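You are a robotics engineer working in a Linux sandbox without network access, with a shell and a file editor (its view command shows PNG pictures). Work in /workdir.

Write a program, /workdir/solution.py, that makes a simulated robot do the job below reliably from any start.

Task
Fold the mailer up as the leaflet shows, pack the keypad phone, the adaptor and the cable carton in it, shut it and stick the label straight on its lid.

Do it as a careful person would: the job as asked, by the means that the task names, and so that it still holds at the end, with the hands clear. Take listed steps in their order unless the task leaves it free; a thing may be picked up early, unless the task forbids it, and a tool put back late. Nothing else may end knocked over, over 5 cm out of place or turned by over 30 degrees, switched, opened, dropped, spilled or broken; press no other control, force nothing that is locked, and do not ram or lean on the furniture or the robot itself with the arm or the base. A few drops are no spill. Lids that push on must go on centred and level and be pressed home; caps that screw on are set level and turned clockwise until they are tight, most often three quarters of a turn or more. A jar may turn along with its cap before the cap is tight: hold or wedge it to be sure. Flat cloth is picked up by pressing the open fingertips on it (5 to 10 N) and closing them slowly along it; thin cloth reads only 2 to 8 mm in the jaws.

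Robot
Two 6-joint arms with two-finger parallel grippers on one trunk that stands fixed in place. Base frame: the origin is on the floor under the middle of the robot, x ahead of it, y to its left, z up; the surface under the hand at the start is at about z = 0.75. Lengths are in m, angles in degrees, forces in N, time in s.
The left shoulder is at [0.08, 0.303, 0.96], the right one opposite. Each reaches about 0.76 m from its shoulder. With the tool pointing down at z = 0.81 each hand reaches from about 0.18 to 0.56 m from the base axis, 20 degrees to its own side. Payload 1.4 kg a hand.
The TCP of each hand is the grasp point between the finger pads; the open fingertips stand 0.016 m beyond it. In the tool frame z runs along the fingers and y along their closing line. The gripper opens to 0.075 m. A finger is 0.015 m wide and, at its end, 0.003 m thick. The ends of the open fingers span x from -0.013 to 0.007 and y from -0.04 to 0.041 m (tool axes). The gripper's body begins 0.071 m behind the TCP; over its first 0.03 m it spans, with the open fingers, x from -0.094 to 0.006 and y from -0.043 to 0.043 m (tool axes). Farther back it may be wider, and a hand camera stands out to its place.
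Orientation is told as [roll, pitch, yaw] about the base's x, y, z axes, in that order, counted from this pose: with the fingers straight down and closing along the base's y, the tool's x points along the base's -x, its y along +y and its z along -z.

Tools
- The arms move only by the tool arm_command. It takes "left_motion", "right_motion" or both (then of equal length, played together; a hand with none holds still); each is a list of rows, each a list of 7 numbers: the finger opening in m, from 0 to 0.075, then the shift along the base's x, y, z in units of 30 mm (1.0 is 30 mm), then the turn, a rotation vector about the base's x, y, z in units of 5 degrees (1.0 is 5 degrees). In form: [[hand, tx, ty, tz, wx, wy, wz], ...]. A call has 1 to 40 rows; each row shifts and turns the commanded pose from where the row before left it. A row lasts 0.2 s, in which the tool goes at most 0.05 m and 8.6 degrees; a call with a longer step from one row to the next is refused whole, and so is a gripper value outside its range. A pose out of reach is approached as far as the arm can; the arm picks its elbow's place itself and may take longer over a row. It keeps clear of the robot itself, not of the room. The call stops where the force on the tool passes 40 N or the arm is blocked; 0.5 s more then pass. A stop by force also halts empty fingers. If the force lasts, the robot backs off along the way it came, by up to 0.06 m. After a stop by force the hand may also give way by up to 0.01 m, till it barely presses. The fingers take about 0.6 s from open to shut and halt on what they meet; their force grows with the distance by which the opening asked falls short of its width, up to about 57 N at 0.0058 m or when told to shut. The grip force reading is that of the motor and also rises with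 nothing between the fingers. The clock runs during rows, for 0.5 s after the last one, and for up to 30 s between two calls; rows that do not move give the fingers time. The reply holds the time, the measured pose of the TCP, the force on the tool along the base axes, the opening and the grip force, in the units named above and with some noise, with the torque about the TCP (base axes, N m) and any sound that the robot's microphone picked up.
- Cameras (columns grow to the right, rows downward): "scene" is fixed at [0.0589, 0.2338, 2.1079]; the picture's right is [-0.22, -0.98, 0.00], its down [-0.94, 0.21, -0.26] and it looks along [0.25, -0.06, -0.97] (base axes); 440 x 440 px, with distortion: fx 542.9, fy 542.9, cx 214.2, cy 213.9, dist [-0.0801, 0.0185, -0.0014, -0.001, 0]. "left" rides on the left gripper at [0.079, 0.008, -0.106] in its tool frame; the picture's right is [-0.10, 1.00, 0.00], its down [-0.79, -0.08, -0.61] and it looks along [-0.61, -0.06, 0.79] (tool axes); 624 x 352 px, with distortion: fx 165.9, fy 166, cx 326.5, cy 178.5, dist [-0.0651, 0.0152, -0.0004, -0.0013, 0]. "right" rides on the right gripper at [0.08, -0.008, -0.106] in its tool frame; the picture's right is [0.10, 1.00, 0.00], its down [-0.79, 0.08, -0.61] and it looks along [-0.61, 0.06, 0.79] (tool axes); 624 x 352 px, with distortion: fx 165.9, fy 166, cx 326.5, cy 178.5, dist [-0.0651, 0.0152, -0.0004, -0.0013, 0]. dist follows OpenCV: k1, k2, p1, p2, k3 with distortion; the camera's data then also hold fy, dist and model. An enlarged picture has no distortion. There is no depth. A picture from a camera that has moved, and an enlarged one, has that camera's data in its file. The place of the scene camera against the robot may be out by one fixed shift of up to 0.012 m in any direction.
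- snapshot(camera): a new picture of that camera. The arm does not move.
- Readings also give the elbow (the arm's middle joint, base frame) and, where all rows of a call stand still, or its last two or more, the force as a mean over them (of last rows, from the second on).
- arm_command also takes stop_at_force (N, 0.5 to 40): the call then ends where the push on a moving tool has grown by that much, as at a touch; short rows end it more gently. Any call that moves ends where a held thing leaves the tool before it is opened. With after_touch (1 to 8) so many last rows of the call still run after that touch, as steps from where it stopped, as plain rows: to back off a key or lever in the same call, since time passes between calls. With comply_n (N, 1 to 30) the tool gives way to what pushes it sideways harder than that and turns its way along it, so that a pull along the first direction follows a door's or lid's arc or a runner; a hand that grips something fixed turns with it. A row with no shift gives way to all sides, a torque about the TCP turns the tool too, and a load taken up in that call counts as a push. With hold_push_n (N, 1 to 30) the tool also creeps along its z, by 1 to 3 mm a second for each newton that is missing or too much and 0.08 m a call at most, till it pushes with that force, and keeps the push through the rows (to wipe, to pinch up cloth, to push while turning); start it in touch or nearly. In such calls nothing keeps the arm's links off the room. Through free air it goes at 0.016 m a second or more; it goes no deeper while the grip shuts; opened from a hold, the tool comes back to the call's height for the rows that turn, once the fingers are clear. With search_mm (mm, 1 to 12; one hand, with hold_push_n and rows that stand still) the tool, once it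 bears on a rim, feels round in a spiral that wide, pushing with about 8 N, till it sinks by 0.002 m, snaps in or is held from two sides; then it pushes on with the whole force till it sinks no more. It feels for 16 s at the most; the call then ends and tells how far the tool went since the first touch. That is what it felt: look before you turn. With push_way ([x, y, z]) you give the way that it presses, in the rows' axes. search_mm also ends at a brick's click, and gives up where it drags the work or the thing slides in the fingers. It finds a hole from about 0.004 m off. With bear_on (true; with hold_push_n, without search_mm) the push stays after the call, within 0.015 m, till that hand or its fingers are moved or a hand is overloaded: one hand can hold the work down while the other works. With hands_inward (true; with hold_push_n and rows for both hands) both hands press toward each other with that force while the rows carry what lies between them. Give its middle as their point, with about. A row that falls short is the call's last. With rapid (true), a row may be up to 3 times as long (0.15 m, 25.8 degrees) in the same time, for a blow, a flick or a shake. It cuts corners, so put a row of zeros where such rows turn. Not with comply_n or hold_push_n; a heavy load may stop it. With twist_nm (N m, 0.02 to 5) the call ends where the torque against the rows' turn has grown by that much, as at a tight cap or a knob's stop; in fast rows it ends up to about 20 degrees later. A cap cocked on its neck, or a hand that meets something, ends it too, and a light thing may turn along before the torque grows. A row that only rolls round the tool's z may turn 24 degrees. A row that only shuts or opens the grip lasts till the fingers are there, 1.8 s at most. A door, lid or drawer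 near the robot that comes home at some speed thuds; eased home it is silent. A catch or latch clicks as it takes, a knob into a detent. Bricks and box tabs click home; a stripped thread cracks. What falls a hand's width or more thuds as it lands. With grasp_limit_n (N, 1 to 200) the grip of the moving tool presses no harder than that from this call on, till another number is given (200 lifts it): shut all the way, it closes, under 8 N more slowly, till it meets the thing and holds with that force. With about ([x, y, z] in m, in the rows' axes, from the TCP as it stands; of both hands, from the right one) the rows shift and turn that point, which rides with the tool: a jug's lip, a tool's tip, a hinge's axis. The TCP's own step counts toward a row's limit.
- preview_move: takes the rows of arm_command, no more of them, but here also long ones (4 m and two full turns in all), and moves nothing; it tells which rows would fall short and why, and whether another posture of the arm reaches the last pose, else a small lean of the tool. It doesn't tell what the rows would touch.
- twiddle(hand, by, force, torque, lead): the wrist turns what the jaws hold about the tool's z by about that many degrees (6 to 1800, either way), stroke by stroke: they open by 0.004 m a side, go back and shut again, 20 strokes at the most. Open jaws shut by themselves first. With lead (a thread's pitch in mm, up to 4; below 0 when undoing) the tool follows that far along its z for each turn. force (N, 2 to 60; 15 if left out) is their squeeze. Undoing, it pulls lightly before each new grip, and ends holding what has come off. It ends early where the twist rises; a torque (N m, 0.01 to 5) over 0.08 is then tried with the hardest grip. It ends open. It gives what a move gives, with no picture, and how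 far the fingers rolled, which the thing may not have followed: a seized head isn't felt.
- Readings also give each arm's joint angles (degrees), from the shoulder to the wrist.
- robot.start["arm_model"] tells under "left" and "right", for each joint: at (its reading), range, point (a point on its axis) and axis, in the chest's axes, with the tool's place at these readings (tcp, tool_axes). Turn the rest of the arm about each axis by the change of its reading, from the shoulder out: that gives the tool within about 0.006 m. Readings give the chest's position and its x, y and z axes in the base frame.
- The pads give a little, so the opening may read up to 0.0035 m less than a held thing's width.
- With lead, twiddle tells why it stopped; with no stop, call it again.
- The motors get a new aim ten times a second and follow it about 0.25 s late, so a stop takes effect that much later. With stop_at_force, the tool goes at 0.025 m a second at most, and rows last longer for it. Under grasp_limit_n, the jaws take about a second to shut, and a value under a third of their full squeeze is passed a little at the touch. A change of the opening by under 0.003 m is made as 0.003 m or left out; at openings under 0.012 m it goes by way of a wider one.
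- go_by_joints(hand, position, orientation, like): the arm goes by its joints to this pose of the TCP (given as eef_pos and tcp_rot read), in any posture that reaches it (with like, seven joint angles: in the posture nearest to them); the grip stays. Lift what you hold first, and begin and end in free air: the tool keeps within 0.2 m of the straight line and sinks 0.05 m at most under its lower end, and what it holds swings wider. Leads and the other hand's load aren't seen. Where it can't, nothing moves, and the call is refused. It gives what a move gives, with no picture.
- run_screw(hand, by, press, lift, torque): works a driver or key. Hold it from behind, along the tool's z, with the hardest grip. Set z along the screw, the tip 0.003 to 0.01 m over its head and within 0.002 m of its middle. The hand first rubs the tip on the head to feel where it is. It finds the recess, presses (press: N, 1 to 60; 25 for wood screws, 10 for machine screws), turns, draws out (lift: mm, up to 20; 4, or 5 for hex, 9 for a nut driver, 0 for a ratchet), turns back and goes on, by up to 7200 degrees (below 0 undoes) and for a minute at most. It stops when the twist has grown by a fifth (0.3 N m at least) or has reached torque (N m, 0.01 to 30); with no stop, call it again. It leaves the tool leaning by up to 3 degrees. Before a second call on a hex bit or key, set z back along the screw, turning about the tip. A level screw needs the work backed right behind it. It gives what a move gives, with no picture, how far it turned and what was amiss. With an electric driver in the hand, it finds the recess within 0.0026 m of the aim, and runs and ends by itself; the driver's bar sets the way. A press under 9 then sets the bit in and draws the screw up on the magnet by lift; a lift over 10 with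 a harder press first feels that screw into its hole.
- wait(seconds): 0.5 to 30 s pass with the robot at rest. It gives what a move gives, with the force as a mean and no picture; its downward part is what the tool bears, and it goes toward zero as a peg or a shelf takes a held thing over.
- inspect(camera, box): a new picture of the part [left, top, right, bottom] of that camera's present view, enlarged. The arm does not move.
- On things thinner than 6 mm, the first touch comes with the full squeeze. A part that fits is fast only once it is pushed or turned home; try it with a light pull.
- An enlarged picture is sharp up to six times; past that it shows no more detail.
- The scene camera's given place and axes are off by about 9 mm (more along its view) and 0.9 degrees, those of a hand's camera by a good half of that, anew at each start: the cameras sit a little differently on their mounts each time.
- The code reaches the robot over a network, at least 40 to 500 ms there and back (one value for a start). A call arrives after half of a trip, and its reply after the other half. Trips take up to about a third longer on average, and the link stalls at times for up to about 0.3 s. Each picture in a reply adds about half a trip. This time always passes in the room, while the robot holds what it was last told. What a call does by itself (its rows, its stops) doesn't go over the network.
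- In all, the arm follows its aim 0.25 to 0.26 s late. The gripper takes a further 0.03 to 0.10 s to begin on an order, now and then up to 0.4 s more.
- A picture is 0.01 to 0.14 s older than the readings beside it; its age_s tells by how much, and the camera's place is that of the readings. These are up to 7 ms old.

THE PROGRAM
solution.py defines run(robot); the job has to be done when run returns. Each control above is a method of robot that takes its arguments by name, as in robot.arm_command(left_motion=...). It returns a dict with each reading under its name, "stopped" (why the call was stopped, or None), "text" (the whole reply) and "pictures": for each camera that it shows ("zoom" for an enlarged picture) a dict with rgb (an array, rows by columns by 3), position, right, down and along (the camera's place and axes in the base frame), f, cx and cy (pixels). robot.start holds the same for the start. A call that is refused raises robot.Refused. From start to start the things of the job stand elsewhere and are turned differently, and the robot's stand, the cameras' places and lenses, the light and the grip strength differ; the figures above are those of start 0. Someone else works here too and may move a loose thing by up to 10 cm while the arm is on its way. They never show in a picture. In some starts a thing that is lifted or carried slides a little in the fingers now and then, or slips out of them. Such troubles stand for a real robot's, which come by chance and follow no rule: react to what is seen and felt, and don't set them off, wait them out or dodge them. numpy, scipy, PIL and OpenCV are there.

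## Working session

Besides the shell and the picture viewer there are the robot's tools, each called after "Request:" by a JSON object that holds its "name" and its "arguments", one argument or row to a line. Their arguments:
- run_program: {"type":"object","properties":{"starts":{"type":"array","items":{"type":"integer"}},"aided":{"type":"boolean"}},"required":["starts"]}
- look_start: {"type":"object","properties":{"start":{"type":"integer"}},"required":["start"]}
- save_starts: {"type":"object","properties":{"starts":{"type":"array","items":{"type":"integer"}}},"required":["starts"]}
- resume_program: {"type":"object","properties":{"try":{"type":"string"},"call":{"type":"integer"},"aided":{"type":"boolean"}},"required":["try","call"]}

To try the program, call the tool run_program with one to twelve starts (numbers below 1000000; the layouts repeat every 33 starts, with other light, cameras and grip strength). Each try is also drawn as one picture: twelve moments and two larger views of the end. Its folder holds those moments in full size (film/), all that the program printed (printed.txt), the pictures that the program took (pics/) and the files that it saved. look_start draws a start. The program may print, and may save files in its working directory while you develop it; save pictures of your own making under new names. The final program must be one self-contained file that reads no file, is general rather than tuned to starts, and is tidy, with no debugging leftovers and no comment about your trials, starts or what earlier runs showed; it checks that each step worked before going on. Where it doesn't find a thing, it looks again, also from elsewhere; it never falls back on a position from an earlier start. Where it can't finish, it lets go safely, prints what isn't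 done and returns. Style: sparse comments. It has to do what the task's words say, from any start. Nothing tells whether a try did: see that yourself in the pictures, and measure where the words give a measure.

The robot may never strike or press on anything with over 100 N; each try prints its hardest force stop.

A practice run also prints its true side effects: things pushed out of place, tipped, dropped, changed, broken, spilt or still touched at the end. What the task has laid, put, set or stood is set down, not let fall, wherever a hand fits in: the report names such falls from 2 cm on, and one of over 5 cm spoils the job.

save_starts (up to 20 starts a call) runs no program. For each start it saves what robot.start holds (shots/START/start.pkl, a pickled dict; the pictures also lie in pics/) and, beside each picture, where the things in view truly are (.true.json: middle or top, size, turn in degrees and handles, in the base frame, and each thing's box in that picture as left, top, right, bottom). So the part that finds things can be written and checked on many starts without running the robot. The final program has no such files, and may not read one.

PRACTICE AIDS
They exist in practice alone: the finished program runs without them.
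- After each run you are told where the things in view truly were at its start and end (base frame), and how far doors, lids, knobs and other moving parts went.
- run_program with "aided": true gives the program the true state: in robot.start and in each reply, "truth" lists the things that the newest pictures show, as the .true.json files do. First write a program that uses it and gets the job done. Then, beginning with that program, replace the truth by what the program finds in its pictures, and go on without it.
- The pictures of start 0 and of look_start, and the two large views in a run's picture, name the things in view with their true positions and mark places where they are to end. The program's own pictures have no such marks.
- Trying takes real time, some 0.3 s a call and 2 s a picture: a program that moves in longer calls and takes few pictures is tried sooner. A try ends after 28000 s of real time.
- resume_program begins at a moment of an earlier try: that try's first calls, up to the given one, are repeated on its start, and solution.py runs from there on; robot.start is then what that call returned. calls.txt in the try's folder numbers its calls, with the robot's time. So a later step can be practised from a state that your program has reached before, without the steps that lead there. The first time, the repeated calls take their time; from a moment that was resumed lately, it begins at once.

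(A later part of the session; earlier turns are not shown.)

```bash
cd /workdir; grep -A25 "#### FAIL" runs/094_start2/log.txt | cut -c1-220; echo; grep -n "####" runs/094_start2/log.txt | cut -c1-200; cat dev.py | sed -n 1,240p
```

```text
#### FAIL pack_all e "solution.py", line 2575, in steps
    try: step()
         ~~~~^^
  File "solution.py", line 2266, in pack_all
    self.pack(thing)
    ~~~~~~~~~^^^^^^^
  File "solution.py", line 2486, in g
    r = f(self, *a, **k)
  File "solution.py", line 1994, in pack
    self.shift(thing, self.room.needed({"pack": self.frame.place}, []))
    ~~~~~~~~~~^^^^^^^^^^^^^^^^^^^^^^^^^^^^^^^^^^^^^^^^^^^^^^^^^^^^^^^^^
  File "solution.py", line 1919, in shift
    self.draw(thing)
    ~~~~~~~~~^^^^^^^
  File "solution.py", line 2486, in g
    r = f(self, *a, **k)
  File "solution.py", line 1964, in draw
    raise Trouble(f"the {thing.name} is out of reach")
<run_path>.Trouble: the cable carton is out of reach


13:#### survey call 22 t=24 real 81
14:22 #### m[6 3 1] -0 
45:#### make_room call 45 t=57 real 156
46:45 #### m[6 3 1] -0 
107:#### place_blank call 144 t=212 real 601
108:144 #### m[3 -5 2] -1 
189:#### fold_ends call 213 t=332 real 905
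190:213 #### m[4 -5 2] -1 
238:#### fold_left_ears call 252 t=395 real 1139
239:252 #### m[4 -5 1] -1 bw=56 fw=83 lbe=86 lfe=97 rbe=-3
305:#### fold_right_ears call 306 t=484 real 1511
306:306 #### m[4 -4 2] -0 bw=86 fw=88 lbe=91 lfe=91 rfe=87
350:#### fold_left_side call 340 t=536 real 1707
351:340 #### m[6 -6 1] -0 fw=88 lbe=90 lfe=90 liw=98 low=90 lwt=83 rbe=89 rfe=89
391:#### fold_right_side call 372 t=581 real 1874
392:372 #### m[7 -4 1] -1 lbe=90 lfe=90 liw=98 low=90 lwt=83 rbe=90 rfe=90 riw=98 row=90 rwt=82
497:#### FAIL pack_all e "solution.py", line 2575, in steps


# ---------------- development only ----------------
import base64, pickle, zlib, traceback
import time, builtins
np.set_printoptions(precision=3, suppress=True, linewidth=200)
_log = open('log.txt', 'w')


def print(*a, **k):
    builtins.print(*a, **k, file=_log, flush=True)


Top = Job
while Top.__subclasses__(): Top = Top.__subclasses__()[0]


def freeze(o):
    if isinstance(o, Job): return ('@', 'Job', freeze(vars(o) | {'relief': None}))
    if isinstance(o, Spy): return ('@spy',)
    if isinstance(o, dict): return {k: freeze(v) for k, v in o.items() if k not in ('pictures', 'truth', 'text')}
    if isinstance(o, list): return [freeze(v) for v in o]
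    if type(o).__name__ in ('Rig', 'Arm', 'Pose', 'Frame', 'Eyes', 'View', 'Mailer', 'Job', 'Thing', 'Room', 'Map'):
        d = {k: v for k, v in vars(o).items() if not (type(o).__name__ == 'Eyes' and k == 'rig') and k not in ('log', 'hue')}
        if 'relief' in d: d['relief'] = None
        if 'rgb' in d: d['rgb'] = None
        if type(o).__name__ == 'Map': d = {k: d[k] for k in ('x', 'y', 'cell')}
        return ('@', type(o).__name__, freeze(d))
    return o


def thaw(o, spy):
    if isinstance(o, tuple) and len(o) and isinstance(o[0], str) and o[0] == '@spy': return spy
    if isinstance(o, tuple) and len(o) and isinstance(o[0], str) and o[0] == '@':
        x = object.__new__(Top if o[1] == "Job" else globals()[o[1]]); vars(x).update(thaw(o[2], spy))
        if o[1] == 'Pose' and 'push' in vars(x): x.load = np.r_[x.push, cross(TIP * x.R[:, 2], x.push)]
        return x
    if isinstance(o, dict): return {k: thaw(v, spy) for k, v in o.items()}
    if isinstance(o, list): return [thaw(v, spy) for v in o]
    return o


class Spy:
    def __init__(s, robot):
        s.r = robot; s.start = robot.start; s.Refused = robot.Refused; s.n = 0; s.parts = {}; s.seen = []; s.note(robot.start)
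        s.job = None; s.fmax = 0

    def note(s, r):
        s.clock = r.get('clock') or getattr(s, 'clock', 0)
        for t in r.get('truth') or []: s.parts[t['name']] = t
        if r.get('truth'): s.seen = [t['name'] for t in r['truth']]

    def __getattr__(s, name):
        f = getattr(s.r, name)

        def call(**k):
            r = f(**k); s.n += 1; s.note(r)
            if r['stopped']: print('  [%d] STOP' % s.n, r['stopped'][:200], r.get('left_contact_force'), r.get('right_contact_force'))
            for l in r['text'].split('\n'):
                if name == 'arm_command' and l.strip() and not l.startswith(('clock', 'left_', 'right_', 'chest', 'left joints', 'right joints', 'stops so far', 'stopped in')): print('  [%d] >>' % s.n, l[:220])
            return r
        return call


SPY = None
ONLY = []


def ckpt(name):
    pickle.dump((SPY.n, freeze(SPY.job), SPY.parts), open('ck_%s.pkl' % name, 'wb')); print('== ckpt', name, 'call', SPY.n)


def say(tag='', *hands):
    s, j = SPY, SPY.job
    f = j.mailer.frame; out = '%d %s' % (s.n, tag)
    for h in hands:
        a = j.rig.arm[h]
        out += ' %s%s F%s w%.0f' % (h[0].upper(), np.round(f.into(a.actual.point()) * 1000).astype(int), np.round(a.force @ f.R).astype(int), a.reading.w * 1000) + (' g%.0f' % j.rig.reply[h + '_grasp_force'] if j.rig.reply[h + '_grasp_force'] > 2 and a.reading.w > .001 else '')
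    if 'mailer' in s.parts:
        m = s.parts['mailer']
        out += ' m%s %.0f' % (np.round(f.into(m['centre']) * 1000).astype(int), wrap(m['yaw'] + 90 - f.yaw)) + (' t%.0f' % m['tilt'] if m['tilt'] else '')
        out += ' ' + ' '.join('%s=%.0f' % (''.join(x[0] for x in n.split()[1:]) + ('g' if 'wing' in n else ''), s.parts[n]['now']) for n in sorted(s.seen) if 'now' in s.parts[n] and abs(s.parts[n]['now']) > 1.4 and (not ONLY or any(o in n for o in ONLY)))
    print(out.replace('[ ', '[').replace('[ ', '[').replace('   ', ' ').replace('  ', ' '))


def zoom(c=(0, 0, 0.03), r=0.17):
    return SPY.job.eyes.overview(SPY.job.mailer.frame.out(c), r)


def begin(robot):
    global SPY
    SPY = Spy(robot)
    if STATE:
        SPY.n, frozen, parts = pickle.loads(zlib.decompress(base64.b64decode(STATE)))
        SPY.parts = parts | SPY.parts
        SPY.job = thaw(frozen, SPY); SPY.job.eyes.rig = SPY.job.rig; SPY.job.arm = SPY.job.rig.arm
        if not hasattr(SPY.job.eyes, 'tones'): SPY.job.eyes.tones = {c: View(p).tone() for c, p in robot.start['pictures'].items()}
    else:
        SPY.job = Top(SPY)
    return SPY.job


def cheat(gauge=(0.010, -0.002)):
    m = SPY.parts['mailer']; j = SPY.job
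    j.mailer = Mailer(Frame(m['centre'][0] - gauge[0], m['centre'][1] - gauge[1], wrap(m['yaw'] + 90)), j.mailer.folds)


import sys
QUIET = [False]
_move = Rig.move


def _logged(self, *a, **k):
    ok = _move(self, *a, **k)
    f = sys._getframe(1)
    while f.f_code.co_name in ('nudge', '<lambda>', 'go', '<genexpr>'): f = f.f_back
    if not QUIET[0] and f.f_code.co_name not in ('park', 'calibrate'):
        say('%s+%d' % (f.f_code.co_name[:9], f.f_lineno - f.f_code.co_firstlineno), *[h for h in HANDS if h in k])
    return ok


Rig.move = _logged


_track = Job.track


def _tracked(self, *a, **k):
    r = _track(self, *a, **k); f = self.frame
    print('   track', np.round(f.o[:2] * 1000), '%.1f' % f.yaw, {n: round(self.mailer.folds[n]) for n in a}, r); say('seen')
    return r


Job.track = _tracked


def watch(cls, name, show=None):
    f = getattr(cls, name)

    def g(self, *a, **k):
        r = f(self, *a, **k)
        print('   .%s' % name, *(show(self, r, *a) if show else [r])); return r
    setattr(cls, name, g)


def true_of(name, frame=None):
    t = SPY.parts.get(name)
    if not t: return '-'
    m = SPY.parts['mailer']; f = SPY.job.frame
    if frame == 'box':
        F = Frame(*m['centre'][:2], m['yaw'] + 90); return '%s %.0f t%.0f' % (np.round(F.into(t['centre']) * 1000).astype(int), wrap(t['yaw'] + 90 - F.yaw), t['tilt'])
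    return '%s %.0f t%.0f' % (np.round(frame.into(t['centre']) * 1000).astype(int), wrap(t['yaw'] + 90 - frame.yaw, 180), t['tilt'])


def P3(f): return '(%.3f %.3f %.0f)' % tuple(f.place if isinstance(f, Frame) else f)


watch(Job, 'find_blank', lambda j, r: [P3(j.frame), true_of('mailer', j.frame)])
watch(Job, 'calibrate', lambda j, r, *a: [np.round(r, 1), P3(j.frame), true_of('mailer', j.frame)])
watch(Job, 'measure', lambda j, r, *a: ['%.2f' % r[0], P3(r[1].frame), 'err', true_of('mailer', r[1].frame), {n: round(float(r[1].folds[n]), 1) for n in ('back', 'lid', *a[0])}, [SPY.parts.get('mailer %s' % n, {}).get('now') for n in ('back wall', 'lid', 'front wall')]])
watch(Job, 'see_folds', lambda j, r, *a: ['%s %d/%.0f' % (n, j.mailer.folds[n], now(n.replace('wing', 'lid wing').replace('tuck', 'tuck flap'))) for n in a])
watch(Thing, 'in_place')
watch(Rig, 'previews')
_match = match_shape
MEAS = []


def dump(view, mailer, names, span, kind='meas'):
    d = {k: v for k, v in vars(view).items() if k not in ('log', 'hue', 'rgb')}
    pickle.dump((SPY.n, cv2.imencode('.png', view.rgb[..., ::-1])[1], d, SPY.job.eyes.tones['scene'], mailer.frame.place, dict(mailer.folds), names, span, dict(SPY.parts)),
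                open('%s_%03d.pkl' % (kind, SPY.n), 'wb'))


def match_shape(view, mailer, names, span):
    if SPY.n not in MEAS: MEAS.append(SPY.n); dump(view, SPY.job.mailer, names, span)
    return _match(view, mailer, names, span)


_fit_label = fit_label


def fit_label(view, frame, z, spread, reaches):
    if z == LID: dump(view, Mailer(frame), (), 0, 'lab')
    r = _fit_label(view, frame, z, spread, reaches); print('   .fit_label', P3(r[0]), '%.4f %.2f' % r[1:]); return r


watch(Room, 'plan', lambda j, r, *a: ['%.1f' % r[0], *map(P3, r[1].values()), [t.name for t in r[3]], 'edge %.3f' % j.edge])
watch(Thing, 'search', lambda t, r, *a: [t.name, a[3], '%.2f' % r[0], P3(r[1]), true_of(t.name, r[1])])
watch(Packer, 'pick', lambda j, r, t, *a: [r, t.name, a, 'w%.0f' % (1000 * j.arm['left'].reading.w)])
watch(Packer, 'set_down', lambda j, r, t, *a: [r, t.name, true_of(t.name, 'box')])
for _n in ('scoop_front', 'raise_side', 'roll_side', 'carry', 'travel', 'draw'): watch(Worker, _n)
watch(Packer, 'pack', lambda j, r, t: [t.name, true_of(t.name, 'box')])
watch(Folder, 'pry_front')
watch(Folder, 'front_stands', lambda j, r, h: [r, now('front wall'), j.ear_shift])
watch(Arm, 'rejoin', lambda a, r: [a.name])
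_park = Job.park
PARKED = []


def _parked(self, *hands):
    away = [h for h in hands if np.linalg.norm(self.arm[h].aim.p - PARK[h]) > 0.002]
    _park(self, *hands)
    if away: print('   ~park', *('%s%s' % (h[0], np.round(self.arm[h].lag * 1000).astype(int)) for h in away))


Job.park = _parked
watch(Labeller, 'find_label', lambda j, r: [P3(j.label), true_of('label', j.label)])
watch(Labeller, 'pinch_label', lambda j, r: [r, P3(j.label), true_of('label', j.label), j.squeeze('right'), j.arm['right'].reading.w])
watch(Labeller, 'peel_label', lambda j, r, z: [r, true_of('label', j.label), j.squeeze('right')])
watch(Labeller, 'see_label', lambda j, r, z: [r and (np.round(j.frame.into(r.o) * 1000), '%.1f' % wrap(r.yaw - j.frame.yaw)), true_of('label', 'box')])
watch(Labeller, 'press_label', lambda j, r, *z: [true_of('label', 'box')])


def now(n): return SPY.parts.get('mailer ' + n, {}).get('now', np.nan)


FAILED = {
    'fold_ends': lambda: now('back wall') < 60 or now('front wall') < 25,
    'fold_left_ears': lambda: min(now('left back ear'), now('left front ear')) < 80,
    'fold_right_ears': lambda: min(now('right back ear'), now('right front ear')) < 80,
    'fold_left_side': lambda: now('left outer wall') < 85,
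    'fold_right_side': lambda: now('right outer wall') < 85,
    'shut': lambda: now('lid') < 70,
}


def steps(robot, first=None, last=None):
    j = begin(robot); t0 = time.time(); names = [s.__name__ for s in j.steps()]; res = 'all steps'
    for step in j.steps()[names.index(first) if first else 0:names.index(last) + 1 if last else None]:
        try: step()
        except Exception:
            print('#### FAIL', step.__name__, traceback.format_exc()[-700:]); res = 'exception in ' + step.__name__; break
        print('####', step.__name__, 'call', SPY.n, 't=%.0f' % SPY.clock, 'real %.0f' % (time.time() - t0)); say('####'); ckpt(step.__name__)
        if FAILED.get(step.__name__, bool)(): print('#### ABORT', step.__name__); res = 'bad after ' + step.__name__; break
    builtins.print(res)
    if res != 'all steps':
        try: j.stand_clear()
        except Exception: print('#### extra', traceback.format_exc()[-500:])
    return j
```

```bash
cd /workdir; sed -n 392,497p runs/094_start2/log.txt | grep -v "^[0-9]* \(travel\|follow\|set_down\|pick\|lay_in\|withdraw\)" | cut -c1-170; sed -n 1,46p runs/094_start2/log.txt | grep "\.plan\|search" | cut -c1-200; cat src/c_room.py
```

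```text
372 #### m[7 -4 1] -1 lbe=90 lfe=90 liw=98 low=90 lwt=83 rbe=90 rfe=90 riw=98 row=90 rwt=82
== ckpt fold_right_side call 372
373 release+2 R[0 -91 8] F[1 0 -2] w8 g53 m[7 -4 2] -1 lbe=90 lfe=90 liw=98 low=90 lwt=83 rbe=90 rfe=90 riw=98 row=90 rwt=82
374 release+3 R[0 -90 8] F[0 0 -1] w27 m[7 -4 2] -1 lbe=90 lfe=90 liw=98 low=90 lwt=83 rbe=90 rfe=90 riw=98 row=90 rwt=82
375 let_go+3 R[-48 -91 105] F[-1 -1 -2] w27 m[7 -4 2] -1 fw=89 lbe=90 lfe=90 liw=98 low=90 lwt=83 rfe=90 riw=98 row=90 rwt=82
   ~park r[ 6 -1  3]
   .measure 0.22 (0.408 0.080 4) err [  4 -21   1] 0 t0 {'back': 89.0, 'lid': 0.0} [88.6, 0.9, 88.7]
   .measure 0.26 (0.407 0.080 4) err [  4 -21   1] -0 t0 {'back': 89.0, 'lid': 0.0} [88.6, 0.9, 88.7]
   track [407.  80.] 4.1 {} True
378 seen m[4 -21 1] -0 bw=89 fw=89 lbe=90 lfe=90 liw=98 low=90 lwt=83 riw=98
   .carry True
379 release+2 L[-6 74 9] F[0 0 -1] w8 g53 m[5 -22 2] -0 bw=89 fw=89 lbe=90 lfe=90 liw=98 low=90 lwt=83 riw=98
380 release+3 L[-4 73 9] F[0 1 0] w26 m[5 -22 1] -0 bw=89 fw=89 lbe=90 lfe=90 liw=96 low=90 lwt=83 riw=98
381 let_go+3 L[-54 75 104] F[0 0 -1] w26 m[5 -22 1] -0 bw=89 fw=89 lbe=90 lfe=90 liw=96 low=90 lwt=83
   ~park l[6 1 5]
   .measure 0.33 (0.409 0.062 5) err [ 5 -4  1] -1 t0 {'back': 89.0, 'lid': 0.6} [88.8, 0.9, 88.9]
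   track [409.  62.] 4.7 {} True
383 seen m[5 -4 1] -1 
   .search keypad phone plain 0.88 (0.609 0.213 -38) [8 2 8] 1 t0
   .previews True
   .previews True
   .previews True
   .previews True
   .travel True
   .in_place True
   .pick True keypad phone (0, 33) w47
   .travel True
   .measure 0.33 (0.409 0.062 5) err [ 5 -4  1] -1 t0 {'back': 89.0, 'lid': 0.6} [88.8, 0.9, 88.9]
   track [409.  62.] 4.6 {} True
399 seen m[5 -4 1] -1 lbe=90 lfe=90 liw=96 low=90 lwt=83
   .set_down True keypad phone [ 9 -6 11] 91 t0
   .travel True
   .pack keypad phone [ 9 -6 11] 91 t0
   .measure 0.34 (0.400 0.063 5) err [ 4 -4  1] -1 t0 {'back': 89.0, 'lid': -1.4} [89.0, -1.4, 89.0]
   track [400.  63.] 4.7 {} True
410 seen m[4 -4 1] -1 
   .search adaptor white 0.87 (0.497 0.248 42) [-13 -10  11] -1 t0
   .previews True
   .travel True
416 draw+20 L[85 208 25] F[1 1 4] w0 m[4 -4 1] -1 lbe=90 lfe=90 liw=96 low=90 lwt=83
417 let_go+3 L[80 209 80] F[0 1 -1] w0 m[4 -4 1] -1 lbe=90 lfe=90 liw=96 low=90 lwt=83
   .travel True
   .draw None
   .measure 0.33 (0.399 0.063 5) err [ 5 -5  1] -1 t0 {'back': 89.0, 'lid': -2.0} [89.0, -1.4, 89.0]
   track [399.  63.] 4.6 {} True
420 seen m[5 -5 1] -1 
   .search adaptor white 0.85 (0.467 0.276 222) [12 10 11] -2 t0
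   .previews True
   .travel True
   .in_place True
   .pick True adaptor (180, 27) w37
   .travel True
   .measure 0.35 (0.400 0.063 5) err [ 4 -5  1] -1 t0 {'back': 89.0, 'lid': -1.4} [89.0, -1.4, 89.0]
   track [400.  63.] 4.9 {} True
433 seen m[4 -5 1] -1 lbe=90 lfe=90 liw=96 low=90 lwt=83
   .set_down True adaptor [ -4 -28  31] 179 t0
   .travel True
   .pack adaptor [ -4 -28  31] 179 t0
   .measure 0.35 (0.400 0.063 5) err [ 4 -5  1] -1 t0 {'back': 89.0, 'lid': -1.4} [89.1, -1.4, 89.1]
   track [400.  63.] 4.8 {} True
444 seen m[4 -5 1] -1 
   .search cable carton green 0.92 (0.716 0.103 212) [0 8 9] -1 t0
#### FAIL pack_all e "solution.py", line 2575, in steps
   .search keypad phone plain 0.89 (0.380 0.142 22) [-2 -6  8] -1 t0
   .search adaptor white 0.92 (0.501 0.250 222) [17  8 11] -1 t0
   .search cable carton green 0.51 (0.713 0.106 38) [  0 -12   9] -7 t0
   .search cable carton green 0.89 (0.721 0.106 32) [-5 -8  9] -1 t0
   .plan 6.0 (0.385 -0.010 15) (0.400 0.010 10) (0.400 0.010 10) (0.405 0.060 5) (0.405 0.060 5) (0.405 0.060 5) ['keypad phone'] edge 0.283
   .search keypad phone plain 0.90 (0.380 0.142 24) [-2 -6  8] -3 t0


BLANK = ((-0.117, 0.117, -0.142, 0.142), (-0.056, 0.056, -0.231, 0.231), (0.117, 0.278, -0.08, 0.08),
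         (0.125, 0.21, -0.139, 0.139))
MIDDLE = vec(0.05, 0, 0)


def outline_points(boxes, spacing=0.012):
    rings = [corners_of(*box)[:, :2] for box in boxes]
    return np.concatenate([np.linspace(a, b, int(np.linalg.norm(b - a) / spacing) + 1, False)
                           for ring in rings for a, b in zip(ring, np.roll(ring, -1, 0))])


@functools.cache
def hand_cloud(w):
    """Points on the fingers, the gripper and its camera, in the tool frame."""
    rings = [(corners_of(x, 0.006, *sorted((s * w / 2, s * (w / 2 + t)))), z) for s in (1, -1)
             for z, x, t in ((TIP, -0.005, 0.003), (0.004, -0.016, 0.006), (-0.009, -0.028, 0.009), (-0.034, -0.055, 0.017))]
    rings += [(corners_of(-0.094, 0.006, -0.045, 0.045), z) for z in (-0.06, -0.083)]
    rings += [(corners_of(-0.075, 0.1, -0.025, 0.025), z) for z in (-0.1, -0.135)]
    rings += [(corners_of(-0.08, 0, -0.045, 0.045), z) for z in (-0.17, -0.21)]
    return np.concatenate([np.linspace(a, b, int(np.linalg.norm(b - a) / 0.008) + 1, False) + (0, 0, z)
                           for ring, z in rings for a, b in zip(ring, np.roll(ring, -1, 0))])


class Stage:
    """A part of the work: where the arms can do it, and the room that it takes on the bench and above.

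    Each row of reach holds a heading and the least and most x and y; front must stay on the bench.
    """

    def __init__(self, reach, best, low, tall, front):
        self.low, self.tall, self.front = low, tall, front
        reach, frames = np.array(reach, float), []
        for yaw in np.arange(reach[0, 0], reach[-1, 0] + 1, 5):
            x0, x1, y0, y1 = (np.interp(yaw, reach[:, 0], column) for column in reach.T[1:])
            frames += [(x, y, yaw) for x in np.arange(np.ceil(x0 * 200), x1 * 200 + 0.1) / 200
                       for y in np.arange(np.ceil(y0 * 100), y1 * 100 + 0.1) / 100]
        self.frames = np.array(frames)
        self.unease = (((self.frames - best) / (0.06, 0.12, 30)) ** 2).sum(1)


STAGES = {
    "flat": Stage(((0, 0.37, 0.415, -0.01, 0.05), (10, 0.37, 0.43, -0.03, 0.09), (20, 0.365, 0.41, -0.01, 0.09)), (0.405, 0.02, 3),
                  BLANK + ((-0.165, -0.11, -0.08, 0.1), (0.15, 0.2, 0.1, 0.165), (0.06, 0.115, 0.2, 0.235)),
                  ((-0.03, 0.09, -0.255, -0.2), (0, 0.25, 0.14, 0.295)), (-0.062, 0.09)),
    "ears": Stage(((0, 0.385, 0.43, -0.04, 0.05), (10, 0.4, 0.44, -0.04, 0.11)), (0.41, 0.02, 3),
                  (BLANK[1], (-0.125, 0.095, -0.15, 0.175)),
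                  ((-0.14, 0.05, -0.295, 0.295), (0.05, 0.085, -0.23, 0.23), (0.085, 0.185, 0.1, 0.29)), (-0.056, 0.05)),
    "left": Stage(((-5, 0.385, 0.44, -0.09, 0.1), (0, 0.385, 0.44, -0.09, 0.12), (10, 0.395, 0.44, -0.09, 0.12)), (0.41, 0.02, 0),
                  (BLANK[1], (-0.06, 0.06, 0.2, 0.255), (-0.135, -0.1, 0.295, 0.325)), ((-0.16, 0.055, 0.2, 0.365),), (-0.056, 0.05)),
    "right": Stage(((0, 0.385, 0.44, -0.06, 0.18), (10, 0.39, 0.44, -0.06, 0.18)), (0.41, 0.02, 0),
                   ((-0.06, 0.06, -0.255, 0.13),), ((-0.16, 0.055, -0.375, -0.2),), (-0.056, 0.05)),
    "pack": Stage(((0, 0.385, 0.43, -0.05, 0.1), (10, 0.385, 0.43, -0.05, 0.1)), (0.41, -0.02, 3),
                  ((-0.06, 0.06, -0.1, 0.13),), ((0.04, 0.08, -0.14, 0.14), (-0.06, 0.06, -0.14, 0.2)), (-0.056, 0.05)),
    "shut": Stage(((5, 0.37, 0.415, 0.06, 0.12), (10, 0.37, 0.415, 0.06, 0.12)), (0.39, 0.075, 7),
                  ((-0.06, 0.06, -0.1, 0.1),), ((-0.11, 0, -0.25, 0.25),), (-0.056, 0.05)),
}


class Room:
    """The distances from what stands on the bench, and the plans that keep the work clear of it."""

    def __init__(self, view, mailer, things, label):
        top = self.top = Map(view, (0.5, 0.04), 0.6, 0.005)
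        blank = top.painted(*mailer.polygons().values())
        feeder = top.painted(label.out(corners_of(*FEEDER)))
        known = top.painted(*(t.frame.out(corners_of(*t.box(0.015))) for t in things))
        share = (top.wood | blank | known | feeder)[:, abs(top.y[0] - 0.05) < 0.35].mean(1)
        self.edge = top.x[(share < 0.4) & (top.x[:, 0] < 0.4), 0].max() + 0.003
        known |= cv2.dilate(blank.astype(np.uint8), np.ones((5, 5), np.uint8)) > 0
        clutter = (~top.wood & ~known & (top.x > self.edge + 0.012)).astype(np.uint8)
        _, labels, stats, _ = cv2.connectedComponentsWithStats(clutter)
        clutter &= stats[labels, cv2.CC_STAT_AREA] > 12
        self.tall = self.distances((cv2.morphologyEx(clutter, cv2.MORPH_OPEN, np.ones((6, 6), np.uint8)) > 0) | feeder)
        plinths = top.red & (self.tall < 0.035) & (self.distances(feeder) > 0.05) & ~known
        self.low = self.distances((clutter > 0) | feeder | plinths)

    def distances(self, mask):
        mask[0, 0] = True
        return ((distance_transform_edt(~mask) - distance_transform_edt(mask)) * self.top.cell).astype(np.float32)

    def around(self, *things):
        return self.distances(self.top.painted(*(t.frame.out(corners_of(*t.box())) for t in things)))

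    def read(self, field, P):
        i, j = np.moveaxis(self.top.cells(P).astype(np.float32), 2, 0)
        return cv2.remap(field, j, i, cv2.INTER_LINEAR, borderMode=cv2.BORDER_REPLICATE)

    def clearance(self, P):
        return min(np.maximum(self.read(field, P[None]), P[:, 2] - BENCH - height).min()
                   for field, height in ((self.low, 0.016), (self.tall, 0.2)))

    @staticmethod
    def spread(frames, points):
        c, s = cos(frames[:, 2:]), sin(frames[:, 2:])
        u, v = np.atleast_2d(points).T
        return np.dstack([frames[:, :1] + c * u - s * v, frames[:, 1:2] + s * u + c * v])

    def gap(self, field, frames, boxes):
        """For each frame, how near these boxes come to what the field measures."""
        return self.read(field, self.spread(frames, outline_points(boxes))).min(1)

    def crowding(self, field, frames, boxes, margin=0.022):
        return (np.maximum(margin - self.gap(field, frames, boxes), 0) / 0.012) ** 2

    def covering(self, field, frames, boxes, thing):
        inside = np.zeros(len(frames), bool)
        d = thing.frame.o[:2] - frames[:, :2]
        c, s = cos(frames[:, 2]), sin(frames[:, 2])
        u, v = c * d[:, 0] + s * d[:, 1], c * d[:, 1] - s * d[:, 0]
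        for u0, u1, v0, v1 in boxes:
            inside |= (u0 < u) & (u < u1) & (v0 < v) & (v < v1)
        return inside | (self.gap(field, frames, boxes) < 0.014)

    def plan(self, start, things):
        """A frame for each stage, a way for the blank to the first, and the things that must give way."""
        fields, own, hits = [self.around(t) for t in things], [], []
        for stage in STAGES.values():
            over = self.edge - self.spread(stage.frames, stage.front)[:, 0, 0]
            own.append(stage.unease + (np.maximum(over, 0) / 0.008) ** 2 + self.crowding(self.low, stage.frames, stage.low)
                       + self.crowding(self.tall, stage.frames, stage.tall))
            hits.append(np.array([self.covering(f, stage.frames, stage.low, t) for f, t in zip(fields, things)]))
        hits[-1][:] = False
        lattice = Lattice(self, start, fields, things)
        best = (np.inf,)
        for stay in map(np.array, itertools.product((1, 0), repeat=len(things))):
            costs = [c + 30 * stay @ h for c, h in zip(own, hits)]
            for k, stage in reversed(list(enumerate(STAGES.values()))[:-1]):
                costs[k] = costs[k] + (self.carrying(stage.frames, list(STAGES.values())[k + 1].frames) + costs[k + 1]).min(1)
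            frames, cost = [], costs[0].min() + 2.5 * (1 - stay).sum()
            for stage, c in zip(STAGES.values(), costs):
                frames.append(stage.frames[(c + (self.carrying(frames[-1][None], stage.frames)[0] if frames else 0)).argmin()])
            effort, way = lattice.way(frames[0], stay)
            if cost + effort < best[0]:
                best = cost + effort, dict(zip(STAGES, frames)), way, [t for t, s in zip(things, stay) if not s]
        return best

    def way(self, start, goal, things):
        return Lattice(self, start, [self.around(t) for t in things], things).way(goal, np.ones(len(things)))[1]

    def needed(self, frames, way):
        """The distance from the part of the bench that this plan needs."""
        rings = [Frame(*f).out(corners_of(*box)) for f in way for box in BLANK]
        rings += [Frame(*f).out(corners_of(*box)) for name, f in frames.items() if name != "shut" for box in STAGES[name].low]
        return self.distances(self.top.painted(*rings))

    def spots(self, thing, needed, others):
        """Places for a thing, the best first: clear of the work, with room for the fingers."""
        frames = np.moveaxis(np.mgrid[0.27:0.68:0.01, 0.04:0.5:0.01, -90:90:15], 0, 3).reshape(-1, 3)
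        frames = frames[self.gap(np.minimum(needed, self.low), frames, [(0, 0.002, 0, 0.002)]) > 0.02]
        body, fingers = [oblong(thing.length + 2 * thing.pins, thing.width)], [thing.fingers()]
        near = np.minimum(self.around(*others), self.low)
        over = self.edge + 0.015 - self.spread(frames, outline_points(body))[..., 0].min(1)
        cost = (self.crowding(needed, frames, body, 0.025) + 8 * self.crowding(near, frames, body + fingers, 0.016)
                + self.crowding(self.tall, frames, [(-0.13, 0.06, -0.06, 0.06)], 0.01) + (np.maximum(over, 0) / 0.01) ** 2
                + (((frames - (0.45, 0.3, -10)) / (0.3, 0.4, 150)) ** 2).sum(1))
        for other in others:
            cost += self.crowding(self.distances(self.top.painted(other.frame.out(corners_of(*other.fingers())))), frames, body, 0.012)
        return [(cost[k], Frame(*frames[k])) for k in cost.argsort()[:400]]

    @staticmethod
    def carrying(a, b):
        far = np.linalg.norm((a[:, None] - b) / (0.2, 0.3, 40), axis=2)
        return far + 0.3 * (far > 1e-6)


class Lattice:
    """The places and headings through which the flat blank can be slid."""

    STEP = vec(0.01, 0.015, 7.5)

    def __init__(self, room, start, fields, things):
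        self.origin = vec(*start.out(MIDDLE)[:2], start.yaw)
        low = np.minimum(np.ceil(((max(0.33, room.edge + 0.07), -0.15) - self.origin[:2]) / self.STEP[:2]), 0)
        high = np.maximum(np.floor(((0.54, 0.18) - self.origin[:2]) / self.STEP[:2]), 0)
        cells = np.moveaxis(np.mgrid[low[0]:high[0] + 1, low[1]:high[1] + 1, -28:29], 0, 3).reshape(-1, 3)
        self.middles = self.origin + cells * self.STEP
        self.frames = np.c_[room.spread(self.middles, -MIDDLE[:2])[:, 0], self.middles[:, 2]]
        self.crowding = np.concatenate([room.crowding(room.low, f, BLANK, 0.018) for f in np.array_split(self.frames, 4)])
        self.hits = np.array([np.concatenate([room.covering(field, f, BLANK, t) for f in np.array_split(self.frames, 4)])
                              for field, t in zip(fields, things)])
        self.first = abs(cells).sum(1).argmin()
        self.hits &= abs(cells).max(1) > 1
        self.pairs = cKDTree(cells).query_pairs(1.8, output_type="ndarray").T
        self.lengths = np.linalg.norm((cells[self.pairs[0]] - cells[self.pairs[1]]) * self.STEP * (1, 1, 0.002), axis=1)

    def way(self, goal, stay):
        toll = 1 + 3 * self.crowding + 300 * stay @ self.hits
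        graph = csr_matrix((self.lengths * toll[self.pairs].mean(0), self.pairs), (len(toll),) * 2)
        effort, before = dijkstra(graph, False, self.first, True)
        off = self.frames - goal
        off[:, 2] = wrap(off[:, 2])
        node = (effort + 1000 * np.linalg.norm(off * (1, 1, 0.002), axis=1)).argmin()
        way, total = [self.frames[node] - off[node]], effort[node]
        while before[node] >= 0:
            node = before[node]
            way.append(self.frames[node])
        return 4 * total, np.array(way[::-1])
```

```bash
cd /workdir; ls runs/094_start2/ | head -30; ls runs/094_start2/film | head -20; ls runs/094_start2/pics | tail -8
```

```text
calls.txt
ck_fold_ends.pkl
ck_fold_left_ears.pkl
ck_fold_left_side.pkl
ck_fold_right_ears.pkl
ck_fold_right_side.pkl
ck_make_room.pkl
ck_place_blank.pkl
ck_survey.pkl
film
film.png
log.txt
meas_154.pkl
meas_180.pkl
meas_196.pkl
meas_213.pkl
meas_225.pkl
meas_252.pkl
meas_256.pkl
meas_263.pkl
meas_265.pkl
meas_267.pkl
meas_269.pkl
meas_271.pkl
meas_273.pkl
meas_282.pkl
meas_306.pkl
meas_316.pkl
meas_350.pkl
meas_377.pkl
00_0s.png
01_24s.png
02_57s.png
03_81s.png
04_120s.png
05_153s.png
06_218s.png
07_276s.png
08_382s.png
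09_474s.png
10_619s.png
11_683s.png
474_left.json
474_left.png
482_zoom.json
482_zoom.png
493_zoom.json
493_zoom.png
494_zoom.json
494_zoom.png
```

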